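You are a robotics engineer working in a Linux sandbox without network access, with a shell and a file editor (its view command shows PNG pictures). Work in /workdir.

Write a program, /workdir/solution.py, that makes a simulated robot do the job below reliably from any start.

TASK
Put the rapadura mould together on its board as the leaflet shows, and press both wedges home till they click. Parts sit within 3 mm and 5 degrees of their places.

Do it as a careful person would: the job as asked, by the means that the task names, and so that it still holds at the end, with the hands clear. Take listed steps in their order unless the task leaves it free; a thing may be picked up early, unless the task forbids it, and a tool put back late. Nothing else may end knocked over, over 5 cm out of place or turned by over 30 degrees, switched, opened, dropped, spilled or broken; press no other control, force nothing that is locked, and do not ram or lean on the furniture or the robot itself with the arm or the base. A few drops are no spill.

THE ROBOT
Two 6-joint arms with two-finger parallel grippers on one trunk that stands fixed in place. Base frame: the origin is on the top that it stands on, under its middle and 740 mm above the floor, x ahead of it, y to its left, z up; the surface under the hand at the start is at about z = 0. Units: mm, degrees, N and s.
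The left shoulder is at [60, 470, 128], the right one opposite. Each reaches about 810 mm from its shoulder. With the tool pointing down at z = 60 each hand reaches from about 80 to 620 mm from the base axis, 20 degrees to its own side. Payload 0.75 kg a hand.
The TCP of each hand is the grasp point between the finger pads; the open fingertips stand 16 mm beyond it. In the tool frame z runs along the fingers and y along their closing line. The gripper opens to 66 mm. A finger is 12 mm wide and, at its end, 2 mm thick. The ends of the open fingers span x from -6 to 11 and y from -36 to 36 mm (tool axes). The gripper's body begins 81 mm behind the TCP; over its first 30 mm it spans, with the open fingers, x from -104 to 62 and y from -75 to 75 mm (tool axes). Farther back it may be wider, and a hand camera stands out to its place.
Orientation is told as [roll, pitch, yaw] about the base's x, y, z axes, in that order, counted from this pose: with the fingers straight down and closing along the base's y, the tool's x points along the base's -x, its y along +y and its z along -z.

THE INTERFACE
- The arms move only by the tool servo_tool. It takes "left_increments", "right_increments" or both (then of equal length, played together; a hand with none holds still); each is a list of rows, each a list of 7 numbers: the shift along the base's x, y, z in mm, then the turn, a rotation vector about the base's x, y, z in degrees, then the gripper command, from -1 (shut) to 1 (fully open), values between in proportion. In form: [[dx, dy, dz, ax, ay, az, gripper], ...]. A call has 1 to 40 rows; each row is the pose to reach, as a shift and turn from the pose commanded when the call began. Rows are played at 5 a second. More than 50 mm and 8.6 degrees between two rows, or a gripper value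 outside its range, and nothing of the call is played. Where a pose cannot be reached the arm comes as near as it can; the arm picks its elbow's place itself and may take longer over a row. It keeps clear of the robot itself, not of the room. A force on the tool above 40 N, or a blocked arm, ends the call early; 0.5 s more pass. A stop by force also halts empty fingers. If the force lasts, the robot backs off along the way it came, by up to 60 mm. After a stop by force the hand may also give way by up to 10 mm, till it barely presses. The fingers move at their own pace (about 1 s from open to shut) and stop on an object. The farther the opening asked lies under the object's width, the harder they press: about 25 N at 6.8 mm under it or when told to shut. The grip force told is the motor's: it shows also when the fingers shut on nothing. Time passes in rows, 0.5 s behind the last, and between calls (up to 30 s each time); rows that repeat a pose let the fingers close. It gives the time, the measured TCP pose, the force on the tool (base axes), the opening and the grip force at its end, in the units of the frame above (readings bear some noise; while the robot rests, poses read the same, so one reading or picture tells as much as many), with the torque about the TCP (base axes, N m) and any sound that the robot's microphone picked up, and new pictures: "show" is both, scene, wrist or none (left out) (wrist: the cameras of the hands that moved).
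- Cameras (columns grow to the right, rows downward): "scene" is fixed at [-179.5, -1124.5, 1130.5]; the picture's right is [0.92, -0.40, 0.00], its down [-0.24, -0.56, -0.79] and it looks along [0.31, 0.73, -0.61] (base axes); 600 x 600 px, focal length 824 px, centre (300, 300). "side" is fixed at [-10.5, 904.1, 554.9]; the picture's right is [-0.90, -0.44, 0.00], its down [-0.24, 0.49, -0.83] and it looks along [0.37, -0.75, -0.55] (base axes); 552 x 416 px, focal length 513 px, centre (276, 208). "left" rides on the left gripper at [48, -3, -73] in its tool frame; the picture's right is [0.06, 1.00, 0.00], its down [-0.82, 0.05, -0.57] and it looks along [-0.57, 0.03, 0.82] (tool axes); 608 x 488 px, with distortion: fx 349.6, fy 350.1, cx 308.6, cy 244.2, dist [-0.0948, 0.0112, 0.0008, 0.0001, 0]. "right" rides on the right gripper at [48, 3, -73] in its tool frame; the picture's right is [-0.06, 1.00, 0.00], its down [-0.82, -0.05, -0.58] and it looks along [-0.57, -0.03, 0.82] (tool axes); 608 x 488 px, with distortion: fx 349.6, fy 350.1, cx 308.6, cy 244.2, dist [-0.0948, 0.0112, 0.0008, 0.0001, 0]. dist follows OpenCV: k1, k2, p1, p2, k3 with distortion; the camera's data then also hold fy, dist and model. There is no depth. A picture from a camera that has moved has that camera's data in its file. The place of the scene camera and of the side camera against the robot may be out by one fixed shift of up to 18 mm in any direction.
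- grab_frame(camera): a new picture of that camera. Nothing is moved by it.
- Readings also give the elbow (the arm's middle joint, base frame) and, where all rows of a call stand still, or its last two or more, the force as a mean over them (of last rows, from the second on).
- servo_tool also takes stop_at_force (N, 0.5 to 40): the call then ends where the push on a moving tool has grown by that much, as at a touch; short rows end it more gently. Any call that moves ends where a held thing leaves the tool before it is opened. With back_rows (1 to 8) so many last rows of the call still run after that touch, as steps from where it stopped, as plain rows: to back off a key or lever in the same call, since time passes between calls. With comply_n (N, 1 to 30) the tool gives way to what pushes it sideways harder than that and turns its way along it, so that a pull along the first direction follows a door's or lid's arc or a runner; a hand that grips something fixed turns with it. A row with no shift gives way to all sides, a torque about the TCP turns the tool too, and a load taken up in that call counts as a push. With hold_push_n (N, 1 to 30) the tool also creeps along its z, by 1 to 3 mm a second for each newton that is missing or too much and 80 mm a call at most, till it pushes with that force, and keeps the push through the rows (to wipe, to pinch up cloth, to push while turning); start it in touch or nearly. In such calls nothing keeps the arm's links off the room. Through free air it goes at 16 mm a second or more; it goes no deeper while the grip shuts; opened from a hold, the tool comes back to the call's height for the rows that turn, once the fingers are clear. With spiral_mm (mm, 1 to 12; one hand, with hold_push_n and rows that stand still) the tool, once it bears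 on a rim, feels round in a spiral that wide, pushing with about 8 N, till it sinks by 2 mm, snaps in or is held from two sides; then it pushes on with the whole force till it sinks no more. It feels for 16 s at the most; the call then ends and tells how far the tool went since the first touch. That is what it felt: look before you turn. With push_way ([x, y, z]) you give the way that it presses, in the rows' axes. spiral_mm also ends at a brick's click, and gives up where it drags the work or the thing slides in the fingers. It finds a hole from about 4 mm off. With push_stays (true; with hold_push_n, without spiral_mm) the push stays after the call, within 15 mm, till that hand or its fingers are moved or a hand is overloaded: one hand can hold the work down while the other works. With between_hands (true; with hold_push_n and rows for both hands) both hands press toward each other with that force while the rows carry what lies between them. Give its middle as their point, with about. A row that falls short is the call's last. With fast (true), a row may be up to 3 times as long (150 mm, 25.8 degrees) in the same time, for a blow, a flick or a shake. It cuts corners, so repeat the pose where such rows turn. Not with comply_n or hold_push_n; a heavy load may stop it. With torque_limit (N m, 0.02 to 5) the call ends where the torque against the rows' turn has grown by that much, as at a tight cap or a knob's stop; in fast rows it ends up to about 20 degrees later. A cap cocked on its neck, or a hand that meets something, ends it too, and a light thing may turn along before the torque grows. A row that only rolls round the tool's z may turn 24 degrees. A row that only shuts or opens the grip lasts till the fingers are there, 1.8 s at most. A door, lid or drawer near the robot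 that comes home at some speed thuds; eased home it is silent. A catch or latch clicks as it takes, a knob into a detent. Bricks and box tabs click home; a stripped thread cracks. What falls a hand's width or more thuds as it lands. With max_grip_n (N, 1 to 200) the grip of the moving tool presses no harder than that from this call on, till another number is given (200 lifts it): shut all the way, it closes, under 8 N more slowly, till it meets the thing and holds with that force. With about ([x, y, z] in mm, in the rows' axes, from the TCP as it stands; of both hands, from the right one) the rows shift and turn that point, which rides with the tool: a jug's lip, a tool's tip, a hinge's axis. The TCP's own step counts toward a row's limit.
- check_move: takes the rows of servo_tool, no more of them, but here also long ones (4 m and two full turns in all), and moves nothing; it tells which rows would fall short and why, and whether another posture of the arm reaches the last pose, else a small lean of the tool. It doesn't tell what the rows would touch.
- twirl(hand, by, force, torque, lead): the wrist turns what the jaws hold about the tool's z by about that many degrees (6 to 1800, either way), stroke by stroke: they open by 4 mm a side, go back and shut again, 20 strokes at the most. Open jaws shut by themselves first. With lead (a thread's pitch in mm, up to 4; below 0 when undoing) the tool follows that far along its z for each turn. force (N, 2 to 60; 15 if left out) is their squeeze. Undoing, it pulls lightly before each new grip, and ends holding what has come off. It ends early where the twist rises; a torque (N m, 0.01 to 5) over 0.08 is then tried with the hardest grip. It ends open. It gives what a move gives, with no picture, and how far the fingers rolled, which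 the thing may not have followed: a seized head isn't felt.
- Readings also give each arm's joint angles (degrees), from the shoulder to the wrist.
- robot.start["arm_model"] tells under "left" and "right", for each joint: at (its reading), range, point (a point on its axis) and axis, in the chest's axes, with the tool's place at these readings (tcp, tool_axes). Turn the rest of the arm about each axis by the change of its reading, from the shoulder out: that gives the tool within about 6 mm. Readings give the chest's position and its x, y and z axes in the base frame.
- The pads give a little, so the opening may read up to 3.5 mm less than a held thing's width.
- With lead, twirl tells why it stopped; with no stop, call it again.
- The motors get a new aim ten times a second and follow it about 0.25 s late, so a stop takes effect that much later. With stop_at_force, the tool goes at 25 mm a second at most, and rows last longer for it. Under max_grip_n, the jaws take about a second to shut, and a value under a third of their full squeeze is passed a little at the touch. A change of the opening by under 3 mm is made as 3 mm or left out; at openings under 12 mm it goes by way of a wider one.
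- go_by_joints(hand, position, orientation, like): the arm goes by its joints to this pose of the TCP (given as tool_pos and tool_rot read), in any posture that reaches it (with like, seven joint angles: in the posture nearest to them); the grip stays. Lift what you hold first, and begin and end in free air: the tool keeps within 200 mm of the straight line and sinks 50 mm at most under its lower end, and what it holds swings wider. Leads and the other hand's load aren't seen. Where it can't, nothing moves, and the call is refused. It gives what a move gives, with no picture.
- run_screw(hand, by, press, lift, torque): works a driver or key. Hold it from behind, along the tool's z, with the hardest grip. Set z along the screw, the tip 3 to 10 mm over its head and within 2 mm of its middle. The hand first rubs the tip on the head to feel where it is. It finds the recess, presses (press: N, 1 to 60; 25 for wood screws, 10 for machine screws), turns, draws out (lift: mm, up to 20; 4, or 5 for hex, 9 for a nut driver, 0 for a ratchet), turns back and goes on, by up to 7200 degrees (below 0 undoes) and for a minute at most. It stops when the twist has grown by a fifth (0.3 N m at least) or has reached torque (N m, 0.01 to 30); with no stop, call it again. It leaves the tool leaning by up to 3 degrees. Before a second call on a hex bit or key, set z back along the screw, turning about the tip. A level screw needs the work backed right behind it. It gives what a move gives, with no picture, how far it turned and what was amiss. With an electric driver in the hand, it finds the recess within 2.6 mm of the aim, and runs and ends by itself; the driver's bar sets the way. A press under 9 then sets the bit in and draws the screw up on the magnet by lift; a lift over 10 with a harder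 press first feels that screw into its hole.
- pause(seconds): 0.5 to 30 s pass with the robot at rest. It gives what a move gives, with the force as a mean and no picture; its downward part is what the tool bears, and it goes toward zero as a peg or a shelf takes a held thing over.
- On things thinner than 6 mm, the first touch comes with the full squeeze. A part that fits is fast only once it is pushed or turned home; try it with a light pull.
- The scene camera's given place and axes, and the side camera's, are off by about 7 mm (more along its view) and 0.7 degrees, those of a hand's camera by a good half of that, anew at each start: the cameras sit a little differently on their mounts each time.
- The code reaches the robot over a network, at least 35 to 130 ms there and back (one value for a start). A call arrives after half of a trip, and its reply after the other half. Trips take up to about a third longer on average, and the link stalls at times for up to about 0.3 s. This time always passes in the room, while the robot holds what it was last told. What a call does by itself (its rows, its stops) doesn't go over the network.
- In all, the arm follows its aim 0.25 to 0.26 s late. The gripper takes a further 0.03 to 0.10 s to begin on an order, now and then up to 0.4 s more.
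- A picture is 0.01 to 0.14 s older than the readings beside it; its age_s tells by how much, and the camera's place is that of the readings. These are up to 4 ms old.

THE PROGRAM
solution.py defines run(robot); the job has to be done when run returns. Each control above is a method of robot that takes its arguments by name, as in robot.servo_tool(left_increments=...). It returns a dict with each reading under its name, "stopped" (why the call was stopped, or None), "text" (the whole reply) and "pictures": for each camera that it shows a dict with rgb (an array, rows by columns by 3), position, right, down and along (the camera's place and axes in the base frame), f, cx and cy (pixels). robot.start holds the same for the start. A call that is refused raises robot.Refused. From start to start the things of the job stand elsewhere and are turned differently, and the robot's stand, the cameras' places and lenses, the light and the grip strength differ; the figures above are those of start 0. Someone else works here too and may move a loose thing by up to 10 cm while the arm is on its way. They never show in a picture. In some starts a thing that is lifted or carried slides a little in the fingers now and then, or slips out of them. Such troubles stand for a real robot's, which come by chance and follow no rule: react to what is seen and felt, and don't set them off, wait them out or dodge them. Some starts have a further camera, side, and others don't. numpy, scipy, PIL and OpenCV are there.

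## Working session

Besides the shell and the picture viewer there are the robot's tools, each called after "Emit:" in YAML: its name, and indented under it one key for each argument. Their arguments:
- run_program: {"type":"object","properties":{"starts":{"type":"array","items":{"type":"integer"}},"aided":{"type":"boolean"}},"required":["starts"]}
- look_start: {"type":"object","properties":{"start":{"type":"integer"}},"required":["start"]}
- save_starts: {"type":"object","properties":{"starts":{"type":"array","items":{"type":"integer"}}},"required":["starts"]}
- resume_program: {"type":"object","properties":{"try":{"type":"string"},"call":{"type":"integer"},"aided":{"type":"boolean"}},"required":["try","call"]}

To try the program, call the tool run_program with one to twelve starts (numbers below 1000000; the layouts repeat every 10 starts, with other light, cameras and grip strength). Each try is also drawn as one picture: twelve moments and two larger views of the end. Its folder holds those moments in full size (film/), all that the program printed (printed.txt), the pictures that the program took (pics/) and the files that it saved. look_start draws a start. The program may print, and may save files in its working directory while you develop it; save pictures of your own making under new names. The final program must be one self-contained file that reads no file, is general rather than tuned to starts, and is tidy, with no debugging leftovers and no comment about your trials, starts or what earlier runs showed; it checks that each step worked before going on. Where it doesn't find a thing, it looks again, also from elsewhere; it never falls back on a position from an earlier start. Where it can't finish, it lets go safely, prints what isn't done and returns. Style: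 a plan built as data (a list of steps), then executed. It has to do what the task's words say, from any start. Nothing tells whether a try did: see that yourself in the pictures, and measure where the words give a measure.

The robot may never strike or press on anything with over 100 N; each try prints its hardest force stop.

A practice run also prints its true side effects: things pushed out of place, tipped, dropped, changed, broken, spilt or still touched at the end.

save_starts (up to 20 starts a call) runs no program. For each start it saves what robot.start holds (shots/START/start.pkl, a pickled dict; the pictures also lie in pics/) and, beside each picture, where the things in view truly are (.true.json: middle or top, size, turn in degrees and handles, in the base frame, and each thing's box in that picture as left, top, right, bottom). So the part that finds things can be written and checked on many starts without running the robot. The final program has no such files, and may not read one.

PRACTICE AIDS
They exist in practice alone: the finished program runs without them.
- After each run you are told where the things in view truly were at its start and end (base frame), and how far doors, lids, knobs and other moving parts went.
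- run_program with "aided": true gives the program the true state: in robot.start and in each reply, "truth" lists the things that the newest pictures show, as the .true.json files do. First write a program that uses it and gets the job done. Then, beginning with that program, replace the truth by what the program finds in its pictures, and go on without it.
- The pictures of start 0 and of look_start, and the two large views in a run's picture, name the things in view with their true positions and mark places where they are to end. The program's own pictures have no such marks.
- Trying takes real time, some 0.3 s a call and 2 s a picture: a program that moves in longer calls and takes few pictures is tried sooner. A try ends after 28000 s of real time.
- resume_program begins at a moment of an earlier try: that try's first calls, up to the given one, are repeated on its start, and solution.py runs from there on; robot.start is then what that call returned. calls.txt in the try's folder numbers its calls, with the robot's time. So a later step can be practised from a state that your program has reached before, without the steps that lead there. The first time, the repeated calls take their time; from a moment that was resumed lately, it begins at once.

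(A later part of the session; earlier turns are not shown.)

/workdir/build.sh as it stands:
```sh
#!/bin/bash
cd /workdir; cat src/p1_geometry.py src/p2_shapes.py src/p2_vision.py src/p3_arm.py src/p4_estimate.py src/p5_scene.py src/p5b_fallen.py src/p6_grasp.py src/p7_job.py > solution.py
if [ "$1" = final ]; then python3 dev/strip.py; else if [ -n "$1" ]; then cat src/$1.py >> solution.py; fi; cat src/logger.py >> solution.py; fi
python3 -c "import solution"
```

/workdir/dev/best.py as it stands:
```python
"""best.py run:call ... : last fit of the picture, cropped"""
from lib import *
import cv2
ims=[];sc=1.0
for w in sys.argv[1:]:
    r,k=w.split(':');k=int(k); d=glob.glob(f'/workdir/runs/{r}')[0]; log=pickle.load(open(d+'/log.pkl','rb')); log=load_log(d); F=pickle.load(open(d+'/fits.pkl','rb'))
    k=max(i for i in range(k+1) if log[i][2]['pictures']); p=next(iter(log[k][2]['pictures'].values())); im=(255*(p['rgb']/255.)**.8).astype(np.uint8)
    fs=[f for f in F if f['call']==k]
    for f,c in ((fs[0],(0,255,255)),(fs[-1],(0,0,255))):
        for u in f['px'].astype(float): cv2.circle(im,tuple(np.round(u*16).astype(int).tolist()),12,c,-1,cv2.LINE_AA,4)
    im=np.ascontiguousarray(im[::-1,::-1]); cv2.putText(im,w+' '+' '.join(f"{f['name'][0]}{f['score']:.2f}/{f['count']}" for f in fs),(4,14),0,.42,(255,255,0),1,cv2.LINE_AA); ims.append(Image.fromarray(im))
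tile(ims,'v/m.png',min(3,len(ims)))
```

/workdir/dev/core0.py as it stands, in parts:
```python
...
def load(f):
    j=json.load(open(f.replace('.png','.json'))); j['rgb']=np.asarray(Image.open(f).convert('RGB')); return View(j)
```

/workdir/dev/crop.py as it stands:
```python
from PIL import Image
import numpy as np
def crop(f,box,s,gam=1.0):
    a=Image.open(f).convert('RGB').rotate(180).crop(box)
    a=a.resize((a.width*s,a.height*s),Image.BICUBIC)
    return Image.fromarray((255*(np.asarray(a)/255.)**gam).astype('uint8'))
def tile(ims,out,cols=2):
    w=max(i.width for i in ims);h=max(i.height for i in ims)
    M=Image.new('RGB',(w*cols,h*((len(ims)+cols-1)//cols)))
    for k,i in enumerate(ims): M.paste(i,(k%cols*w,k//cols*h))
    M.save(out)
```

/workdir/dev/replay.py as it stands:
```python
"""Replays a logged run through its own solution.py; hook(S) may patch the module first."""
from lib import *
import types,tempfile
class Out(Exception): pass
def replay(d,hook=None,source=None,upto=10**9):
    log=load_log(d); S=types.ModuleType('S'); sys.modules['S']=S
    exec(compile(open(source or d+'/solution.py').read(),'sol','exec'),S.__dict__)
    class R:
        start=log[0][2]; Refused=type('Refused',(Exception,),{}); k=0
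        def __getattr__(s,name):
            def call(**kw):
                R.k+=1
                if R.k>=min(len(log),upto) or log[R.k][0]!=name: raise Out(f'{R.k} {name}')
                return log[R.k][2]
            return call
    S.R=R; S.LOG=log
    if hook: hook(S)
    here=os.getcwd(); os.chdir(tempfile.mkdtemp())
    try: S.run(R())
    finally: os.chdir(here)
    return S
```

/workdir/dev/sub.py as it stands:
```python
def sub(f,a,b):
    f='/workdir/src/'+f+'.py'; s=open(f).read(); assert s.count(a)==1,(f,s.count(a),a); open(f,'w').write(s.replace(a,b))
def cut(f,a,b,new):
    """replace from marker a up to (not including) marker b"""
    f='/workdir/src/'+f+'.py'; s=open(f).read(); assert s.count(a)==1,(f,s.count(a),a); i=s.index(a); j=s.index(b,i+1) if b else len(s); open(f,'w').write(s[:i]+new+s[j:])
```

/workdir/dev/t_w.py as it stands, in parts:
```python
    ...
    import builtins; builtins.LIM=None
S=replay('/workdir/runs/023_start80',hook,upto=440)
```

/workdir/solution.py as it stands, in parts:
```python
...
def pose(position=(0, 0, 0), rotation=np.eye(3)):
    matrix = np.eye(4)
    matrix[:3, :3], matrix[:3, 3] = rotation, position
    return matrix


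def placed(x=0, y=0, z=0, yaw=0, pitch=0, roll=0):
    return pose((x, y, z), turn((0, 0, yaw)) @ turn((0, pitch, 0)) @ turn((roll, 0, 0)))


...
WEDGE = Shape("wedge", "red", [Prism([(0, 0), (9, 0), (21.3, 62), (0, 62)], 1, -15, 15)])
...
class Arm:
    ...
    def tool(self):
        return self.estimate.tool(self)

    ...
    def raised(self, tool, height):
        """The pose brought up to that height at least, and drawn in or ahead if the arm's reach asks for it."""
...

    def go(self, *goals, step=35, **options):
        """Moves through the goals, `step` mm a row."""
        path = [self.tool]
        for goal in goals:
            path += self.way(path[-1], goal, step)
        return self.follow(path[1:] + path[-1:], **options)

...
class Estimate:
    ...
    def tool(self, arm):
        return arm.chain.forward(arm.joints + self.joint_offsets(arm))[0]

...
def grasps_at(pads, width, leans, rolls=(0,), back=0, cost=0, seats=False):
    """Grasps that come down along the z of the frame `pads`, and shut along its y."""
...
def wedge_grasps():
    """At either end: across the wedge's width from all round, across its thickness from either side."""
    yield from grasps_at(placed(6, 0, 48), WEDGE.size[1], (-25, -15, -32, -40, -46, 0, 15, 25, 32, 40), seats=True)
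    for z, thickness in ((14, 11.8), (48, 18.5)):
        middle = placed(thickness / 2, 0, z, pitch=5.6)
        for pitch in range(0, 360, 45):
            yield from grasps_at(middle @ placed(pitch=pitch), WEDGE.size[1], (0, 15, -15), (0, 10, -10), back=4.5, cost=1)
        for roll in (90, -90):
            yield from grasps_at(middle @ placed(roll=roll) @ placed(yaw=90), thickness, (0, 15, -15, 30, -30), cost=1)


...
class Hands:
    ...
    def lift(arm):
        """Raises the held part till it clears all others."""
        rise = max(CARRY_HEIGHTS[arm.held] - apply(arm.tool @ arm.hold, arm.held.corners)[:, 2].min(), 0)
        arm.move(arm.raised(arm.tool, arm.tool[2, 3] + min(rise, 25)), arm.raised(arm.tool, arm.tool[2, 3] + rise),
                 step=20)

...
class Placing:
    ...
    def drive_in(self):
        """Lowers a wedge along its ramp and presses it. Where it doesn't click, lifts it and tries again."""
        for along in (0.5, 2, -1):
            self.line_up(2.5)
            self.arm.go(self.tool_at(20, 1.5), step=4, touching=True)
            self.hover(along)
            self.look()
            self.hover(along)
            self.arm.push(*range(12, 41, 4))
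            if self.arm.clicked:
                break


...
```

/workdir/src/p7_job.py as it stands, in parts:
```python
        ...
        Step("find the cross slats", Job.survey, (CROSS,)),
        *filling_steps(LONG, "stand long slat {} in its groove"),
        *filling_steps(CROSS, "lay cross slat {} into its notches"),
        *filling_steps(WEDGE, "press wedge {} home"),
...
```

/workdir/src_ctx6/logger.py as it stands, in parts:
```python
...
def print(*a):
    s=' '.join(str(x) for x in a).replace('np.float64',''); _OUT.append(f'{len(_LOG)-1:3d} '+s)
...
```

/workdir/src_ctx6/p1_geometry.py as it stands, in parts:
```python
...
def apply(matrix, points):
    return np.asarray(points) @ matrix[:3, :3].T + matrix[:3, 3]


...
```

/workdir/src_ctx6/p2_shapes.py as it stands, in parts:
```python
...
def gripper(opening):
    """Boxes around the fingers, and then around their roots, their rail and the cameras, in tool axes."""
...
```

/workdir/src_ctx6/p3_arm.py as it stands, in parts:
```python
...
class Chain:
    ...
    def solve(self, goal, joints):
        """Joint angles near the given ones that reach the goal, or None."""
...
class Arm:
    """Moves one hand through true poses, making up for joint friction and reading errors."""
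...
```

```bash
cd /workdir/dev && cat > t_path.py <<'EOF'
from replay import *
run,a,b=sys.argv[1],int(sys.argv[2]),int(sys.argv[3])
def hook(S):
    send=S.Arm.send
    def new(self,aims,**o):
        if a<=S.R.k+1<=b and len(aims)>4:
            print(S.R.k+1,self.side,self.held and self.held.name)
            j=self.joints
            for T in aims:
                jj=self.chain.solve(T,j); j=j if jj is None else jj
                g=S.apply(T,S.gripper(round(self.opening)).corners); lo=g[g[:,2].argmin()]
                s=''
                if self.held: c=S.apply(T@self.hold,self.held.corners); s=c[c[:,2].argmin()].round()
                print('    ',T[:3,3].round(),'z',T[:3,2].round(1),'j',j.round(),'low',lo.round(),s)
        return send(self,aims,**o)
    S.Arm.send=new
    S.print=lambda *a:None
try: replay('/workdir/runs/'+run,hook,upto=b+1)
except Exception as e: pass
EOF
python3 t_path.py 023_start64 133 150 2>&1 | grep -E "^[0-9]+ (left|right)|low" | cut -c1-160 | awk 'NR%2==1 || /left|right/'
```

```text
133 left long slat
     [381. 482. 167.] z [ 0.  0. -1.] j [ -2.  -7. 109.  -1.  76.  -3.] low [369. 457. 149.] [239. 466. 144.]
     [380. 482. 207.] z [ 0.  0. -1.] j [ -2.  -8. 103.  -1.  84.  -4.] low [368. 457. 189.] [238. 466. 184.]
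     [369. 434. 203.] z [ 0.  -0.1 -1. ] j [  1. -10. 106.   9.  83.  -1.] low [358. 457. 182.] [228. 455. 178.]
     [359. 388. 202.] z [ 0.  -0.3 -1. ] j [  4. -11. 109.  18.  81.  -0.] low [349. 407. 178.] [218. 405. 175.]
     [350. 341. 202.] z [ 0.  -0.4 -0.9] j [  8. -12. 112.  27.  77.   1.] low [339. 357. 175.] [208. 354. 172.]
     [340. 295. 203.] z [ 0.  -0.6 -0.8] j [ 12. -13. 116.  37.  72.  -0.] low [330. 306. 173.] [199. 303. 170.]
     [332. 248. 193.] z [-0.  -0.7 -0.7] j [ 17. -11. 120.  48.  65.  -3.] low [321. 255. 163.] [190. 252. 163.]
     [322. 201. 193.] z [-0.  -0.8 -0.6] j [ 22.  -9. 123.  60.  59.  -9.] low [311. 203. 162.] [180. 200. 163.]
     [312. 155. 193.] z [-0.  -0.9 -0.5] j [ 29.  -6. 125.  75.  53. -18.] low [290. 210. 158.] [171. 149. 163.]
     [302. 108. 193.] z [-0.  -0.9 -0.3] j [ 35.  -2. 126.  93.  51. -31.] low [274. 210. 148.] [161.  98. 164.]
     [294.  60. 198.] z [-0.  -1.  -0.2] j [ 42.   5. 125. 112.  52. -45.] low [266. 152. 137.] [152.  45. 170.]
     [284.  13. 199.] z [-0. -1. -0.] j [ 49.  13. 121. 128.  57. -57.] low [256.  94. 123.] [142.  -6. 174.]
135 right None
     [ 273. -361.  235.] z [-0.   0.2 -1. ] j [ 16. -26. 115.  13.  88.  19.] low [ 279. -396.  209.] 
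     [ 285. -326.  231.] z [-0.   0.4 -0.9] j [ 15. -23. 116.  24.  82.  16.] low [ 292. -355.  199.] 
     [ 298. -291.  226.] z [-0.   0.6 -0.8] j [ 15. -21. 119.  36.  75.  11.] low [ 305. -313.  190.] 
     [ 311. -255.  222.] z [-0.   0.7 -0.7] j [ 15. -17. 121.  49.  69.   3.] low [ 317. -269.  182.] 
     [ 324. -220.  217.] z [ 0.   0.9 -0.5] j [ 17. -12. 124.  64.  65.  -8.] low [ 347. -285.  175.] 
     [ 337. -186.  212.] z [ 0.   0.9 -0.3] j [ 19.  -5. 125.  81.  63. -21.] low [ 360. -241.  158.] 
     [ 353. -150.  213.] z [ 0.   1.  -0.1] j [ 23.   3. 124.  98.  66. -35.] low [ 376. -193.  149.] 
     [ 366. -115.  208.] z [0.  1.  0.1] j [ 27.  13. 121. 112.  73. -46.] low [ 392. -226.  126.] 
     [366. -60. 210.] z [0. 1. 0.] j [ 35.  17. 114. 118.  66. -46.] low [ 391. -171.  128.] 
140 right None
     [365. -33. 211.] z [0. 1. 0.] j [ 38.  19. 111. 119.  63. -44.] low [ 389. -145.  130.] 
     [365. -22. 212.] z [0. 1. 0.] j [ 39.  20. 109. 120.  61. -44.] low [ 389. -134.  131.] 
     [365. -11. 213.] z [0. 1. 0.] j [ 41.  20. 107. 120.  60. -44.] low [ 389. -123.  131.] 
146 left None
     [285.  35. 212.] z [ 0. -1. -0.] j [ 47.   8. 124. 126.  57. -56.] low [257. 116. 136.] 
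     [284.  52. 211.] z [ 0. -1. -0.] j [ 45.   6. 127. 125.  59. -56.] low [256. 133. 136.] 
     [284.  70. 211.] z [ 0. -1. -0.] j [ 42.   5. 130. 123.  60. -56.] low [256. 151. 135.] 
     [283.  87. 210.] z [ 0. -1. -0.] j [ 40.   3. 132. 121.  62. -55.] low [255. 168. 134.] 
148 left None
     [283. 118. 210.] z [ 0.  -1.  -0.2] j [ 35.  -5. 134. 107.  56. -44.] low [260. 161. 147.] 
     [280. 148. 212.] z [ 0.  -1.  -0.3] j [ 31. -11. 134.  92.  53. -30.] low [258. 200. 155.] 
     [278. 193. 219.] z [ 0.  -0.9 -0.5] j [ 26. -19. 131.  68.  57. -11.] low [256. 256. 174.] 
     [275. 224. 221.] z [ 0.  -0.8 -0.6] j [ 23. -22. 129.  55.  61.  -2.] low [265. 235. 179.] 
     [272. 271. 224.] z [ 0.  -0.6 -0.8] j [ 19. -25. 124.  39.  71.   8.] low [262. 290. 186.] 
     [267. 333. 230.] z [ 0.  -0.4 -0.9] j [ 16. -28. 119.  23.  82.  13.] low [256. 362. 199.] 
     [262. 395. 237.] z [-0.  -0.1 -1. ] j [ 14. -28. 116.   7.  92.  13.] low [271. 431. 215.] 
     [259. 425. 241.] z [-0.  0. -1.] j [ 13. -29. 115.  -1.  95.  12.] low [267. 387. 223.] 
150 right long slat
     [363. -15. 240.] z [0.  1.  0.1] j [ 40.  17. 107. 120.  60. -43.] low [ 390. -125.  157.] [429.  -7. 218.]
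     [362. -12. 217.] z [-0.  1.  0.] j [ 40.  20. 105. 114.  61. -48.] low [ 345. -127.  138.] [151. -15. 175.]
     [355. -11. 229.] z [-0.1  1.  -0. ] j [ 40.  19. 103. 108.  61. -52.] low [355. -95. 151.] [154. -16. 151.]
     [348. -11. 240.] z [-0.1  1.  -0.1] j [ 40.  17. 101. 102.  60. -56.] low [366. -96. 166.] [165. -27. 129.]
     [342.  -8. 240.] z [-0.2  1.  -0.1] j [ 40.  17.  99.  96.  60. -59.] low [375. -94. 173.] [179. -39. 102.]
     [337.  -6. 240.] z [-0.2  1.  -0.2] j [ 41.  16.  97.  90.  59. -63.] low [ 321. -107.  181.] [199. -51.  80.]
     [331.  -5. 239.] z [-0.2  0.9 -0.3] j [ 41.  16.  95.  84.  58. -66.] low [320. -89. 183.] [223. -62.  63.]
     [326.  -4. 239.] z [-0.2  0.9 -0.3] j [ 42.  15.  93.  78.  57. -70.] low [328. -90. 185.] [250. -72.  50.]
     [321.  -2. 239.] z [-0.2  0.9 -0.4] j [ 44.  14.  92.  72.  56. -73.] low [336. -90. 189.] [278. -81.  43.]
     [316.  -1. 239.] z [-0.2  0.9 -0.5] j [ 45.  13.  91.  66.  54. -76.] low [342. -89. 195.] [308. -87.  42.]
     [311.   0. 238.] z [-0.2  0.8 -0.5] j [ 47.  12.  91.  60.  52. -79.] low [348. -88. 203.] [338. -93.  46.]
     [306.   1. 238.] z [-0.1  0.8 -0.6] j [ 49.  11.  90.  54.  50. -82.] low [306. -96. 207.] [ 328. -104.   52.]
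     [300.   0. 231.] z [-0.1  0.8 -0.6] j [ 51.  10.  91.  47.  48. -84.] low [309. -98. 205.] [ 353. -112.   56.]
     [295.   1. 231.] z [-0.   0.8 -0.7] j [ 53.   9.  92.  41.  45. -87.] low [278.  -1. 202.] [ 381. -113.   69.]
     [291.   2. 230.] z [ 0.1  0.7 -0.7] j [ 56.   7.  93.  34.  42. -89.] low [279.  -2. 200.] [ 406. -112.   88.]
     [287.   3. 229.] z [ 0.1  0.7 -0.7] j [ 58.   6.  94.  26.  38. -90.] low [279.  -3. 197.] [ 428. -108.  111.]
     [282.   4. 228.] z [ 0.2  0.7 -0.7] j [ 61.   5.  95.  18.  35. -90.] low [280.  -3. 196.] [ 446. -103.  138.]
     [278.   4. 227.] z [ 0.3  0.7 -0.7] j [ 64.   4.  97.   8.  32. -89.] low [282.  -4. 195.] [458. -96. 166.]
     [276.   4. 227.] z [ 0.3  0.7 -0.7] j [ 65.   4.  98.   3.  30. -88.] low [282.  -4. 195.] [463. -92. 182.]
```

```bash
cd /workdir/dev && python3 - <<'EOF'
from sub import *
sub('p3_arm','''    def go(self, *goals, step=35, **options):
        """Moves through the goals, `step` mm a row."""
        path = [self.tool]
        for goal in goals:
            path += self.way(path[-1], goal, step)
''','''    def lowest(self, tool):
        """The height of the held part's lowest corner, with the tool at that pose."""
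        return apply(tool @ self.hold, self.held.corners)[:, 2].min()

    def kept_up(self, start, way):
        """The way, raised wherever the held part would swing down on it."""
        floor = min(self.lowest(start), self.lowest(way[-1]), 110)
        dips = [floor - self.lowest(tool) for tool in way]
        return [self.raised(tool, tool[2, 3] + dip) if dip > 1 else tool for tool, dip in zip(way, dips)]

    def go(self, *goals, step=35, **options):
        """Moves through the goals, `step` mm a row."""
        path = [self.tool]
        for goal in goals:
            way = self.way(path[-1], goal, step)
            path += self.kept_up(path[-1], way) if self.held else way
''')
sub('p7_job',"CARRY_HEIGHTS[arm.held] - apply(arm.tool @ arm.hold, arm.held.corners)[:, 2].min(), 0)","CARRY_HEIGHTS[arm.held] - arm.lowest(arm.tool), 0)")
sub('p6_grasp','''    yield from grasps_at(placed(6, 0, 48), WEDGE.size[1], (-25, -15, -32, -40, -46, 0, 15, 25, 32, 40), seats=True)
''','''    for grasp in grasps_at(placed(6, 0, 48), WEDGE.size[1], (-25, -15, -32, -40, -46, 0, 15, 25, 32, 40), seats=True):
        camera_misses_slanted_face = grasp.shut_pose[0, 0] < 0
        grasp.cost += 5 * camera_misses_slanted_face
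        yield grasp
''')
sub('p7_job','for along in (0.5, 2, -1):','for along in (1, 2.5, 0):')
EOF
cd /workdir && ./build.sh && cd dev && sed -i "s#replay('/workdir/runs/'+run,hook,upto=b+1)#replay('/workdir/runs/'+run,hook,upto=b+1,source='/workdir/solution.py' if len(sys.argv)>4 else None)#" t_path.py && python3 t_path.py 023_start64 150 150 new 2>&1 | grep -E "^[0-9]+ (left|right)|low" | cut -c1-160 | awk 'NR%2==1 || /left|right/'
```

```text
150 right long slat
     [364. -12. 217.] z [-0.  1.  0.] j [ 40.  20. 106. 117.  60. -46.] low [ 338. -126.  138.] [151.  -9. 191.]
     [359. -11. 217.] z [-0.1  1.  -0. ] j [ 40.  20. 104. 111.  61. -50.] low [349. -94. 139.] [152.  -9. 159.]
     [351. -12. 247.] z [-0.1  1.  -0. ] j [ 39.  17. 101. 104.  60. -52.] low [361. -97. 170.] [159. -22. 151.]
     [342. -10. 274.] z [-0.2  1.  -0.1] j [ 40.  14.  97.  95.  60. -51.] low [367. -96. 204.] [167. -35. 151.]
     [333. -10. 298.] z [-0.2  1.  -0.2] j [ 40.  12.  92.  87.  61. -50.] low [375. -96. 235.] [182. -50. 150.]
     [327. -10. 317.] z [-0.2  0.9 -0.2] j [ 41.  11.  87.  79.  61. -49.] low [ 320. -112.  259.] [203. -63. 148.]
     [321.  -9. 330.] z [-0.2  0.9 -0.3] j [ 42.  11.  83.  72.  63. -50.] low [317. -95. 274.] [228. -74. 147.]
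     [315.  -9. 338.] z [-0.2  0.9 -0.4] j [ 43.  10.  79.  65.  64. -52.] low [325. -96. 286.] [256. -84. 145.]
     [310.  -8. 340.] z [-0.2  0.9 -0.4] j [ 45.  10.  77.  59.  64. -56.] low [332. -95. 293.] [286. -91. 143.]
     [307.  -6. 337.] z [-0.2  0.8 -0.5] j [ 46.  10.  76.  54.  63. -60.] low [340. -93. 297.] [318. -96. 142.]
     [302.  -5. 324.] z [-0.1  0.8 -0.6] j [ 48.   9.  77.  48.  62. -65.] low [ 297. -102.  292.] [ 305. -110.  136.]
     [298.  -4. 315.] z [-0.1  0.8 -0.6] j [ 50.   8.  78.  43.  60. -70.] low [ 303. -101.  287.] [ 335. -114.  134.]
     [294.  -2. 301.] z [-0.   0.8 -0.6] j [ 52.   7.  81.  38.  56. -75.] low [275.  -3. 274.] [ 365. -115.  132.]
     [291.  -0. 281.] z [ 0.   0.7 -0.7] j [ 55.   7.  84.  32.  51. -81.] low [276.  -3. 252.] [ 392. -114.  129.]
     [287.   1. 258.] z [ 0.1  0.7 -0.7] j [ 57.   6.  89.  27.  45. -86.] low [278.  -3. 227.] [ 416. -111.  127.]
     [284.   3. 230.] z [ 0.2  0.7 -0.7] j [ 60.   6.  94.  22.  37. -90.] low [280.  -3. 198.] [ 437. -106.  126.]
     [280.   4. 228.] z [ 0.2  0.7 -0.7] j [ 62.   5.  96.  13.  33. -90.] low [281.  -3. 196.] [ 452. -100.  151.]
     [276.   4. 227.] z [ 0.3  0.7 -0.7] j [ 65.   4.  98.   3.  30. -88.] low [282.  -4. 195.] [463. -92. 182.]
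```

View /workdir/runs/023_start64/film.png

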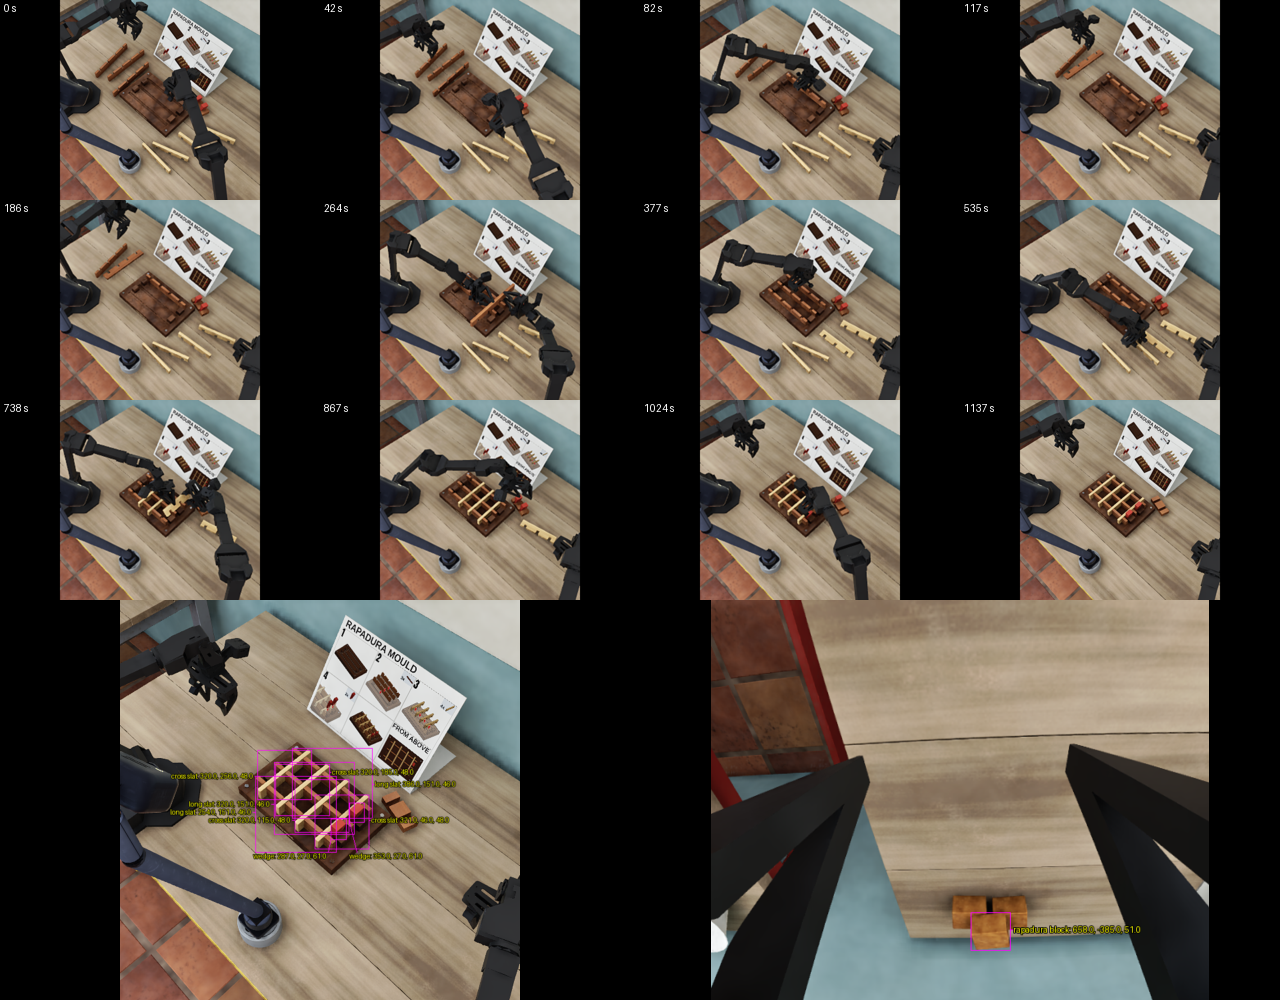

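```bash
cd /workdir && ./build.sh x_drop2
```

```text
(no output)
```

Emit:
run_program:
  starts: [0,1,2,3,4,5,6,7]
  aided: true

```text
start 0: the program ran to its end; ended at 1374 s after 781 calls; force stops 0; side effects: none; picture: runs/024_start0/film.png
truly, at the start (base frame, mm): long slat middle [391.0, 372.0, 21.0], turned -13.0 degrees; long slat middle [352.0, 455.0, 21.0], turned -6.0 degrees; long slat middle [444.0, 538.0, 21.0], turned 13.0 degrees; cross slat middle [191.0, -52.0, 18.0], turned -72.0 degrees; cross slat middle [281.0, -154.0, 18.0], turned -94.0 degrees; cross slat middle [357.0, -166.0, 18.0], turned -92.0 degrees; cross slat middle [409.0, -197.0, 18.0], turned -102.0 degrees; wedge middle [493.0, -91.0, 37.0], turned -86.0 degrees; wedge middle [497.0, -145.0, 37.0], turned -86.0 degrees; wedge holder middle [495.0, -112.0, 11.0], turned -86.0 degrees; leaflet middle [687.0, 148.0, 133.0], turned -86.0 degrees
truly, at the end (base frame, mm): long slat middle [436.0, 151.0, 46.0], turned -90.0 degrees; long slat middle [370.0, 151.0, 46.0], turned -90.0 degrees; long slat middle [304.0, 151.0, 46.0], turned -90.0 degrees; cross slat middle [370.0, 255.0, 48.0], turned 0.0 degrees; cross slat middle [370.0, 185.0, 48.0], turned 0.0 degrees; cross slat middle [370.0, 115.0, 48.0], turned 0.0 degrees; cross slat middle [370.0, 46.0, 48.0], turned 180.0 degrees; wedge middle [403.0, 27.0, 61.0], turned -90.0 degrees; wedge middle [337.0, 27.0, 61.0], turned -90.0 degrees; wedge holder middle [495.0, -111.0, 11.0], turned -85.0 degrees
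780 clear the hands
781 The mould is together, and both wedges have clicked.

start 1: the program ran to its end; ended at 1450 s after 786 calls; force stops 0; side effects: none; picture: runs/024_start1/film.png
truly, at the start (base frame, mm): long slat middle [348.0, 397.0, 21.0], turned 1.0 degrees; long slat middle [351.0, 469.0, 21.0], turned 1.0 degrees; long slat middle [453.0, 532.0, 21.0], turned -6.0 degrees; cross slat middle [172.0, -160.0, 18.0], turned -122.0 degrees; cross slat middle [311.0, -138.0, 18.0], turned -108.0 degrees; cross slat middle [403.0, -197.0, 18.0], turned -91.0 degrees; cross slat middle [434.0, -160.0, 18.0], turned -90.0 degrees; wedge middle [502.0, -146.0, 37.0], turned -61.0 degrees; wedge middle [528.0, -194.0, 37.0], turned -61.0 degrees; wedge holder middle [512.0, -165.0, 11.0], turned -61.0 degrees; leaflet middle [665.0, 135.0, 133.0], turned -87.0 degrees
truly, at the end (base frame, mm): long slat middle [370.0, 151.0, 46.0], turned 90.0 degrees; long slat middle [304.0, 151.0, 46.0], turned -90.0 degrees; long slat middle [436.0, 151.0, 46.0], turned -90.0 degrees; cross slat middle [370.0, 185.0, 48.0], turned 180.0 degrees; cross slat middle [370.0, 116.0, 48.0], turned -180.0 degrees; cross slat middle [371.0, 46.0, 48.0], turned 180.0 degrees; cross slat middle [369.0, 255.0, 48.0], turned -180.0 degrees; wedge middle [403.0, 27.0, 61.0], turned -90.0 degrees; wedge middle [337.0, 27.0, 61.0], turned -90.0 degrees; wedge holder middle [514.0, -165.0, 11.0], turned -62.0 degrees
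785 clear the hands
786 The mould is together, and both wedges have clicked.

start 2: the program ran to its end; ended at 795 s after 487 calls; force stops 0; side effects: none; picture: runs/024_start2/film.png
truly, at the start (base frame, mm): long slat middle [341.0, 362.0, 21.0], turned 3.0 degrees; long slat middle [455.0, 434.0, 21.0], turned -13.0 degrees; long slat middle [402.0, 539.0, 21.0], turned -9.0 degrees; cross slat middle [165.0, -191.0, 18.0], turned -91.0 degrees; cross slat middle [253.0, -165.0, 18.0], turned -103.0 degrees; cross slat middle [316.0, -138.0, 18.0], turned -87.0 degrees; cross slat middle [429.0, -132.0, 18.0], turned -81.0 degrees; wedge middle [507.0, -131.0, 37.0], turned -94.0 degrees; wedge middle [503.0, -185.0, 37.0], turned -94.0 degrees; wedge holder middle [505.0, -153.0, 11.0], turned -94.0 degrees; leaflet middle [620.0, 141.0, 133.0], turned -93.0 degrees
truly, at the end (base frame, mm): long slat middle [253.0, 151.0, 46.0], turned 90.0 degrees; long slat middle [385.0, 151.0, 46.0], turned -90.0 degrees; long slat middle [319.0, 151.0, 46.0], turned -90.0 degrees; cross slat middle [319.0, 255.0, 48.0], turned 180.0 degrees; cross slat middle [319.0, 116.0, 48.0], turned 180.0 degrees; cross slat middle [319.0, 186.0, 48.0], turned 0.0 degrees; cross slat middle [319.0, 46.0, 48.0], turned 0.0 degrees; wedge middle [353.0, 27.0, 61.0], turned -90.0 degrees; wedge middle [287.0, 27.0, 61.0], turned -90.0 degrees; wedge holder middle [505.0, -153.0, 11.0], turned -93.0 degrees; rapadura block middle [658.0, -385.0, 51.0], turned -82.0 degrees
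486 clear the hands
487 The mould is together, and both wedges have clicked.

start 3: the program ran to its end; ended at 1088 s after 670 calls; force stops 0; side effects: none; picture: runs/024_start3/film.png
truly, at the start (base frame, mm): long slat middle [328.0, 348.0, 21.0], turned -1.0 degrees; long slat middle [459.0, 423.0, 21.0], turned 8.0 degrees; long slat middle [437.0, 539.0, 21.0], turned 10.0 degrees; cross slat middle [211.0, -189.0, 18.0], turned -114.0 degrees; cross slat middle [337.0, -159.0, 18.0], turned -80.0 degrees; cross slat middle [409.0, -191.0, 18.0], turned -91.0 degrees; cross slat middle [461.0, -138.0, 18.0], turned -87.0 degrees; wedge middle [520.0, -37.0, 37.0], turned -99.0 degrees; wedge middle [512.0, -90.0, 37.0], turned -99.0 degrees; wedge holder middle [517.0, -58.0, 11.0], turned -99.0 degrees; leaflet middle [694.0, 76.0, 133.0], turned -95.0 degrees
truly, at the end (base frame, mm): long slat middle [304.0, 151.0, 46.0], turned 90.0 degrees; long slat middle [436.0, 151.0, 46.0], turned -90.0 degrees; long slat middle [370.0, 151.0, 46.0], turned -90.0 degrees; cross slat middle [370.0, 115.0, 48.0], turned 180.0 degrees; cross slat middle [369.0, 186.0, 48.0], turned 0.0 degrees; cross slat middle [370.0, 256.0, 48.0], turned -180.0 degrees; cross slat middle [370.0, 46.0, 48.0], turned 0.0 degrees; wedge middle [337.0, 27.0, 61.0], turned -91.0 degrees; wedge middle [403.0, 27.0, 61.0], turned -90.0 degrees
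669 clear the hands
670 The mould is together, and both wedges have clicked.

start 4: the program ran to its end; ended at 1109 s after 618 calls; force stops 0; side effects: none; picture: runs/024_start4/film.png
truly, at the start (base frame, mm): long slat middle [328.0, 357.0, 21.0], turned 5.0 degrees; long slat middle [376.0, 453.0, 21.0], turned 2.0 degrees; long slat middle [341.0, 544.0, 21.0], turned 11.0 degrees; cross slat middle [99.0, -71.0, 18.0], turned -92.0 degrees; cross slat middle [168.0, -96.0, 18.0], turned -71.0 degrees; cross slat middle [273.0, -154.0, 18.0], turned -85.0 degrees; cross slat middle [392.0, -194.0, 18.0], turned -72.0 degrees; wedge middle [471.0, -8.0, 37.0], turned -108.0 degrees; wedge middle [454.0, -59.0, 37.0], turned -108.0 degrees; wedge holder middle [465.0, -28.0, 11.0], turned -108.0 degrees; leaflet middle [638.0, 197.0, 133.0], turned -93.0 degrees
truly, at the end (base frame, mm): long slat middle [386.0, 151.0, 46.0], turned 90.0 degrees; long slat middle [320.0, 151.0, 46.0], turned -90.0 degrees; long slat middle [254.0, 151.0, 46.0], turned -90.0 degrees; cross slat middle [321.0, 47.0, 48.0], turned -180.0 degrees; cross slat middle [320.0, 115.0, 48.0], turned -180.0 degrees; cross slat middle [319.0, 255.0, 48.0], turned 0.0 degrees; cross slat middle [320.0, 186.0, 48.0], turned 180.0 degrees; wedge middle [287.0, 27.0, 61.0], turned -90.0 degrees; wedge middle [353.0, 27.0, 61.0], turned -90.0 degrees; rapadura block middle [658.0, -385.0, 51.0], turned -82.0 degrees
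617 clear the hands
618 The mould is together, and both wedges have clicked.

start 5: the program ran to its end; ended at 1013 s after 591 calls; force stops 0; side effects: none; picture: runs/024_start5/film.png
truly, at the start (base frame, mm): long slat middle [322.0, 376.0, 21.0], turned -14.0 degrees; long slat middle [395.0, 465.0, 21.0], turned -1.0 degrees; long slat middle [393.0, 523.0, 21.0], turned -2.0 degrees; cross slat middle [113.0, -142.0, 18.0], turned -90.0 degrees; cross slat middle [191.0, -143.0, 18.0], turned -83.0 degrees; cross slat middle [242.0, -133.0, 18.0], turned -88.0 degrees; cross slat middle [294.0, -141.0, 18.0], turned -80.0 degrees; wedge middle [463.0, -91.0, 37.0], turned -92.0 degrees; wedge middle [461.0, -145.0, 37.0], turned -92.0 degrees; wedge holder middle [462.0, -113.0, 11.0], turned -92.0 degrees; leaflet middle [657.0, 151.0, 133.0], turned -92.0 degrees
truly, at the end (base frame, mm): long slat middle [386.0, 151.0, 46.0], turned -90.0 degrees; long slat middle [254.0, 151.0, 46.0], turned -90.0 degrees; long slat middle [320.0, 151.0, 46.0], turned -90.0 degrees; cross slat middle [320.0, 256.0, 48.0], turned 0.0 degrees; cross slat middle [321.0, 46.0, 48.0], turned 0.0 degrees; cross slat middle [320.0, 185.0, 48.0], turned -180.0 degrees; cross slat middle [320.0, 115.0, 48.0], turned -180.0 degrees; wedge middle [287.0, 27.0, 61.0], turned -90.0 degrees; wedge middle [353.0, 27.0, 61.0], turned -90.0 degrees; wedge holder middle [463.0, -112.0, 11.0], turned -92.0 degrees; rapadura block middle [658.0, -385.0, 51.0], turned -82.0 degrees
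590 clear the hands
591 The mould is together, and both wedges have clicked.

start 6: the program ran to its end; ended at 930 s after 525 calls; force stops 0; side effects: none; picture: runs/024_start6/film.png
truly, at the start (base frame, mm): long slat middle [354.0, 375.0, 21.0], turned 3.0 degrees; long slat middle [374.0, 442.0, 21.0], turned -1.0 degrees; long slat middle [358.0, 521.0, 21.0], turned -13.0 degrees; cross slat middle [131.0, -106.0, 18.0], turned -128.0 degrees; cross slat middle [225.0, -160.0, 18.0], turned -95.0 degrees; cross slat middle [440.0, -170.0, 18.0], turned -85.0 degrees; cross slat middle [281.0, -155.0, 18.0], turned -87.0 degrees; wedge middle [555.0, -104.0, 37.0], turned -126.0 degrees; wedge middle [524.0, -148.0, 37.0], turned -126.0 degrees; wedge holder middle [543.0, -122.0, 11.0], turned -126.0 degrees; leaflet middle [637.0, 172.0, 133.0], turned -94.0 degrees
truly, at the end (base frame, mm): long slat middle [253.0, 151.0, 46.0], turned -90.0 degrees; long slat middle [319.0, 151.0, 46.0], turned -90.0 degrees; long slat middle [385.0, 151.0, 46.0], turned -90.0 degrees; cross slat middle [319.0, 46.0, 48.0], turned 0.0 degrees; cross slat middle [319.0, 186.0, 48.0], turned 180.0 degrees; cross slat middle [320.0, 255.0, 48.0], turned 0.0 degrees; cross slat middle [319.0, 116.0, 48.0], turned 180.0 degrees; wedge middle [353.0, 27.0, 61.0], turned -90.0 degrees; wedge middle [287.0, 27.0, 61.0], turned -90.0 degrees; rapadura block middle [658.0, -385.0, 51.0], turned -82.0 degrees
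524 clear the hands
525 The mould is together, and both wedges have clicked.

start 7: the program ran to its end; ended at 1215 s after 703 calls; force stops 0; side effects: none; picture: runs/024_start7/film.png
truly, at the start (base frame, mm): long slat middle [331.0, 375.0, 21.0], turned 0.0 degrees; long slat middle [310.0, 434.0, 21.0], turned -3.0 degrees; long slat middle [357.0, 512.0, 21.0], turned 11.0 degrees; cross slat middle [170.0, -33.0, 18.0], turned -81.0 degrees; cross slat middle [258.0, -138.0, 18.0], turned -81.0 degrees; cross slat middle [333.0, -135.0, 18.0], turned -91.0 degrees; cross slat middle [400.0, -141.0, 18.0], turned -78.0 degrees; wedge middle [488.0, -53.0, 37.0], turned -109.0 degrees; wedge middle [471.0, -104.0, 37.0], turned -109.0 degrees; rapadura block middle [658.0, -385.0, 51.0], turned -82.0 degrees; rapadura block middle [655.0, -420.0, 17.0], turned -93.0 degrees; rapadura block middle [660.0, -350.0, 17.0], turned -86.0 degrees; leaflet middle [618.0, 242.0, 133.0], turned -94.0 degrees; wedge holder middle [481.0, -73.0, 11.0], turned -109.0 degrees
truly, at the end (base frame, mm): long slat middle [386.0, 151.0, 46.0], turned -90.0 degrees; long slat middle [254.0, 151.0, 46.0], turned 90.0 degrees; long slat middle [320.0, 151.0, 46.0], turned -90.0 degrees; cross slat middle [320.0, 47.0, 48.0], turned -180.0 degrees; cross slat middle [320.0, 186.0, 48.0], turned -180.0 degrees; cross slat middle [320.0, 255.0, 48.0], turned 0.0 degrees; cross slat middle [320.0, 116.0, 48.0], turned 0.0 degrees; wedge middle [287.0, 27.0, 61.0], turned -90.0 degrees; wedge middle [353.0, 27.0, 61.0], turned -90.0 degrees; leaflet middle [618.0, 242.0, 133.0], turned -94.0 degrees; rapadura block middle [658.0, -385.0, 51.0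], turned -82.0 degrees
702 clear the hands
703 The mould is together, and both wedges have clicked.
```

```bash
cd /workdir && grep -E "TROUBLE|relay|slide " runs/024_*/out.txt | sed 's/runs.024_start//; s/.out.txt//; s/ \[(\[.*//; s/ in its groove//; s/ into its notches//' | cut -c1-150; for d in runs/024_*; do echo -n "$d pushes:"; grep -E "push 12|snap" $d/out.txt | awk '{printf " %s", ($2=="push"?"p":"S")}'; echo -n " pecks:"; grep -c peck $d/out.txt; done
```

```text
0:100 stand long slat 3: TROUBLE forced drop
0:131   relay left [296.1 206.9  36.4]
0:211 lay cross slat 1: TROUBLE forced drop
0:248   relay right [311.2 -61.3  37. ]
0:506 press wedge 1 home: TROUBLE forced drop
0:604   slide [336.8 -58.9  15.2] [-17.5 -30.3   0. ]
0:627   slide [334.8 -60.8  15. ] [-17.5 -30.3   0. ]
0:649   relay right [331.2 -62.1   4.3]
0:663 press wedge 2 home: TROUBLE the wedge has slipped out of the fingers
0:696   slide [331.9 -55.3  14.9] [-17.5 -30.3   0. ]
0:718   relay left [326.9 -59.1   4.3]
1: 85 stand long slat 3: TROUBLE forced drop
1:216 lay cross slat 2: TROUBLE forced drop
1:258   relay right [363.5 -29.2  47.3]
1:411   slide [ 450.1 -160.1   26.8] [-35.   0.   0.]
1:432   slide [ 451.6 -159.4   25.7] [-35.   0.   0.]
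1:450   slide [ 451.7 -159.    25.3] [-35.   0.   0.]
1:470 lay cross slat 4: TROUBLE no cross slat can be taken
1:505   slide [ 451.6 -158.4   25.6] [-35.   0.   0.]
1:523   slide [ 451.8 -158.3   25.6] [-35.   0.   0.]
1:543   relay right [ 446.4 -157.8    6. ]
1:657 press wedge 2 home: TROUBLE forced drop
1:686   relay right [458.4 -98.   15.3]
2: 58 stand long slat 2: TROUBLE forced drop
2:193 lay cross slat 2: TROUBLE forced drop
2:428 press wedge 2 home: TROUBLE forced drop
3: 74 stand long slat 2: TROUBLE forced drop
3:107   relay left [366.1 297.9  59.9]
3:262 lay cross slat 2: TROUBLE forced drop
3:490 press wedge 1 home: TROUBLE forced drop
3:567   slide [450.7 -53.2  30.1] [-26.8 -22.5   0. ]
3:586   relay right [391.8 -87.4  14.7]
4: 33 stand long slat 1: TROUBLE forced drop
4:158 lay cross slat 1: TROUBLE forced drop
4:386   relay right [ 254.5 -100.5   22.6]
4:451 press wedge 1 home: TROUBLE forced drop
4:491   slide [418.  -13.9  51.3] [-32.5 -56.3   0. ]
4:533   slide [411.7 -35.6  41.6] [-49.8 -41.8   0. ]
4:551   relay right [415.7 -53.3  18.5]
5: 84 stand long slat 3: TROUBLE forced drop
5:115   relay left [371.4 407.9   6.1]
5:204 lay cross slat 1: TROUBLE forced drop
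5:439 press wedge 1 home: TROUBLE forced drop
5:515   relay right [313.7 -78.6   4.3]
6: 53 stand long slat 2: TROUBLE forced drop
6:108   relay left [330.2 381.8   6. ]
6:220 lay cross slat 2: TROUBLE forced drop
6:431 press wedge 2 home: TROUBLE forced drop
6:462   relay right [452.  -67.5  10.3]
7: 36 stand long slat 1: TROUBLE forced drop
7: 95   slide [339.9 494.1  12.4] [-17.5 -30.3   0. ]
7:110   relay left [347.3 541.1   6.4]
7:195   relay left [330.1 468.2   6.2]
7:318 lay cross slat 2: TROUBLE forced drop
7:457   relay right [319.5 -91.8  22.3]
7:542 press wedge 1 home: TROUBLE forced drop
7:614   relay right [387.8 -82.3   4.2]
runs/024_start0 pushes: p p S p S pecks:10
runs/024_start1 pushes: p S p p S pecks:9
runs/024_start2 pushes: p S p S pecks:7
runs/024_start3 pushes: p S p S pecks:9
runs/024_start4 pushes: p S p S pecks:10
runs/024_start5 pushes: p S p p S pecks:7
runs/024_start6 pushes: p S p S pecks:7
runs/024_start7 pushes: p S p p S pecks:13
```

```bash
cd /workdir/dev && python3 - <<'EOF'
from lib import *
for run,a,b,name in (('024_start0',604,612,'wedge'),('024_start1',411,419,'cross'),('024_start7',95,103,'long'),('024_start4',491,499,'wedge')):
    log=pickle.load(open(f'/workdir/runs/{run}/log.pkl','rb')); print(run)
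    for k in range(a,b+1):
        n,kw,o=log[k]
        side=[s for s in ('left','right') if s+'_increments' in kw]
        T=[(*map(int,t['centre']),int(t['yaw']),t['tilt']) for t in o.get('truth',[]) if name in t['name'] and t['centre'][2]<45]
        if side: s=side[0]; print(' ',k,s,len(kw[s+'_increments']),o[s+'_tool_pos'],o[s+'_tool_rot'],o[s+'_wrist_force'],T)
EOF
cd /workdir; python3 dev/best.py 024_start0:606 024_start0:599 024_start1:413 024_start1:406 024_start4:486 024_start7:91
```

```text
024_start0
  604 right 2 [338.0, 36.6, 123.6] [-2.7, -15.9, 90.2] [5.4, 10.0, 1.3] [(338, -58, 4, 147, 79), (495, -111, 11, -85, 0)]
  605 right 11 [339.4, -52.7, 52.6] [-0.6, 0.1, 59.9] [1.4, 2.1, 2.6] [(338, -58, 4, 147, 79), (495, -111, 11, -85, 0)]
  607 right 2 [339.9, -53.8, 37.7] [-0.9, -0.5, 60.1] [0.7, 1.4, 3.3] [(338, -58, 4, 147, 79), (495, -111, 11, -85, 0)]
  608 right 2 [341.9, -51.7, 40.5] [-0.8, -1.0, 59.9] [-0.8, -0.7, -1.3] [(338, -58, 4, 147, 79), (495, -111, 11, -85, 0)]
  609 right 2 [340.8, -53.0, 39.2] [-0.8, -0.8, 60.1] [3.1, 3.4, 1.3] [(338, -58, 4, 147, 79), (495, -111, 11, -85, 0)]
  610 right 14 [323.6, -85.3, 22.0] [-1.0, -1.0, 60.0] [3.9, 7.2, -2.1] [(336, -60, 4, 150, 79), (495, -111, 11, -85, 0)]
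  611 right 5 [323.2, -86.3, 56.6] [-1.0, -1.0, 60.0] [-0.2, 0.1, -3.8] [(336, -60, 4, 150, 79), (495, -111, 11, -85, 0)]
  612 right 12 [263.7, -399.9, 237.2] [-0.7, -0.5, -0.1] [4.1, 2.5, 2.0] [(336, -60, 4, 150, 79), (495, -111, 11, -85, 0)]
024_start1
  412 left 18 [263.7, 418.6, 236.0] [-0.9, -1.7, 2.7] [5.6, -1.2, 1.5] [(450, -160, 16, -91, 50)]
  413 right 17 [451.1, -161.5, 71.5] [3.7, -4.7, 86.3] [1.3, 0.2, 3.1] [(450, -160, 16, -91, 50)]
  415 right 2 [450.9, -161.9, 52.4] [3.6, -4.7, 86.2] [3.0, 1.4, 3.3] [(450, -160, 16, -91, 50)]
  416 right 2 [450.4, -160.5, 55.2] [3.5, -4.5, 86.2] [-4.4, -3.4, -3.0] [(450, -160, 16, -91, 50)]
  417 right 2 [448.9, -161.7, 53.3] [3.8, -4.2, 86.2] [2.9, 2.0, 2.9] [(450, -160, 16, -91, 50)]
  418 right 2 [450.0, -160.5, 54.9] [3.6, -4.5, 86.2] [-4.6, -2.4, -2.4] [(450, -160, 16, -91, 50)]
  419 right 15 [415.0, -159.3, 25.8] [3.6, -4.2, 85.2] [8.8, 5.9, -1.5] [(450, -160, 16, -91, 50)]
024_start7
  96 left 14 [351.5, 493.5, 55.9] [-1.7, -1.6, -4.9] [0.1, 0.1, 3.4] [(349, 489, 6, 3, 90), (357, 536, 6, 3, 90)]
  98 left 2 [352.3, 490.9, 37.5] [-1.4, -2.1, -5.2] [0.8, 0.6, 3.7] [(349, 489, 6, 3, 90), (357, 536, 6, 3, 90)]
  99 left 14 [339.6, 461.5, 29.1] [-1.1, -3.6, -5.0] [5.8, 5.3, 10.6] [(339, 464, 6, 4, 90), (357, 536, 6, 3, 90)]
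  100 left 5 [340.2, 457.9, 64.3] [-1.2, -3.5, -5.5] [1.1, -0.2, -3.7] [(338, 463, 6, 4, 90), (357, 536, 6, 3, 90)]
  101 left 25 [425.3, 466.1, 225.7] [17.1, -10.1, 145.1] [-7.1, -0.3, -3.7] [(338, 463, 6, 4, 90), (357, 536, 6, 3, 90)]
  103 left 35 [336.8, 553.3, 231.9] [4.9, -18.9, -97.0] [4.3, 2.0, 1.9] [(338, 463, 6, 4, 90), (357, 536, 6, 3, 90)]
024_start4
  492 right 10 [417.8, -17.1, 94.2] [2.3, -11.8, 56.4] [1.6, 2.0, 2.5] [(471, -7, 37, -108, 0), (417, -14, 41, -51, 90), (464, -28, 11, -108, 0)]
  494 right 2 [418.7, -16.6, 77.3] [2.3, -11.7, 56.4] [0.9, 2.1, 3.4] [(471, -7, 37, -108, 0), (417, -14, 41, -51, 90), (464, -28, 11, -108, 0)]
  495 right 24 [387.2, -72.4, 25.7] [2.0, -11.8, 56.0] [5.9, 7.6, -1.3] [(471, -7, 37, -108, 0), (417, -38, 29, -90, 64), (464, -28, 11, -108, 0)]
  496 right 5 [387.7, -71.5, 63.4] [2.0, -12.1, 56.2] [0.2, -0.7, -4.2] [(471, -7, 37, -108, 0), (417, -38, 29, -90, 64), (464, -28, 11, -108, 0)]
  497 right 12 [258.3, -398.5, 239.9] [1.2, 1.4, -2.7] [5.4, 2.3, 3.2] [(471, -7, 37, -108, 0), (417, -38, 29, -90, 64)]
  498 left 22 [387.4, 22.4, 230.3] [0.6, -17.5, -91.8] [-8.4, 10.9, -6.8] [(471, -7, 37, -108, 0), (417, -38, 29, -90, 64), (464, -28, 11, -108, 0)]
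```

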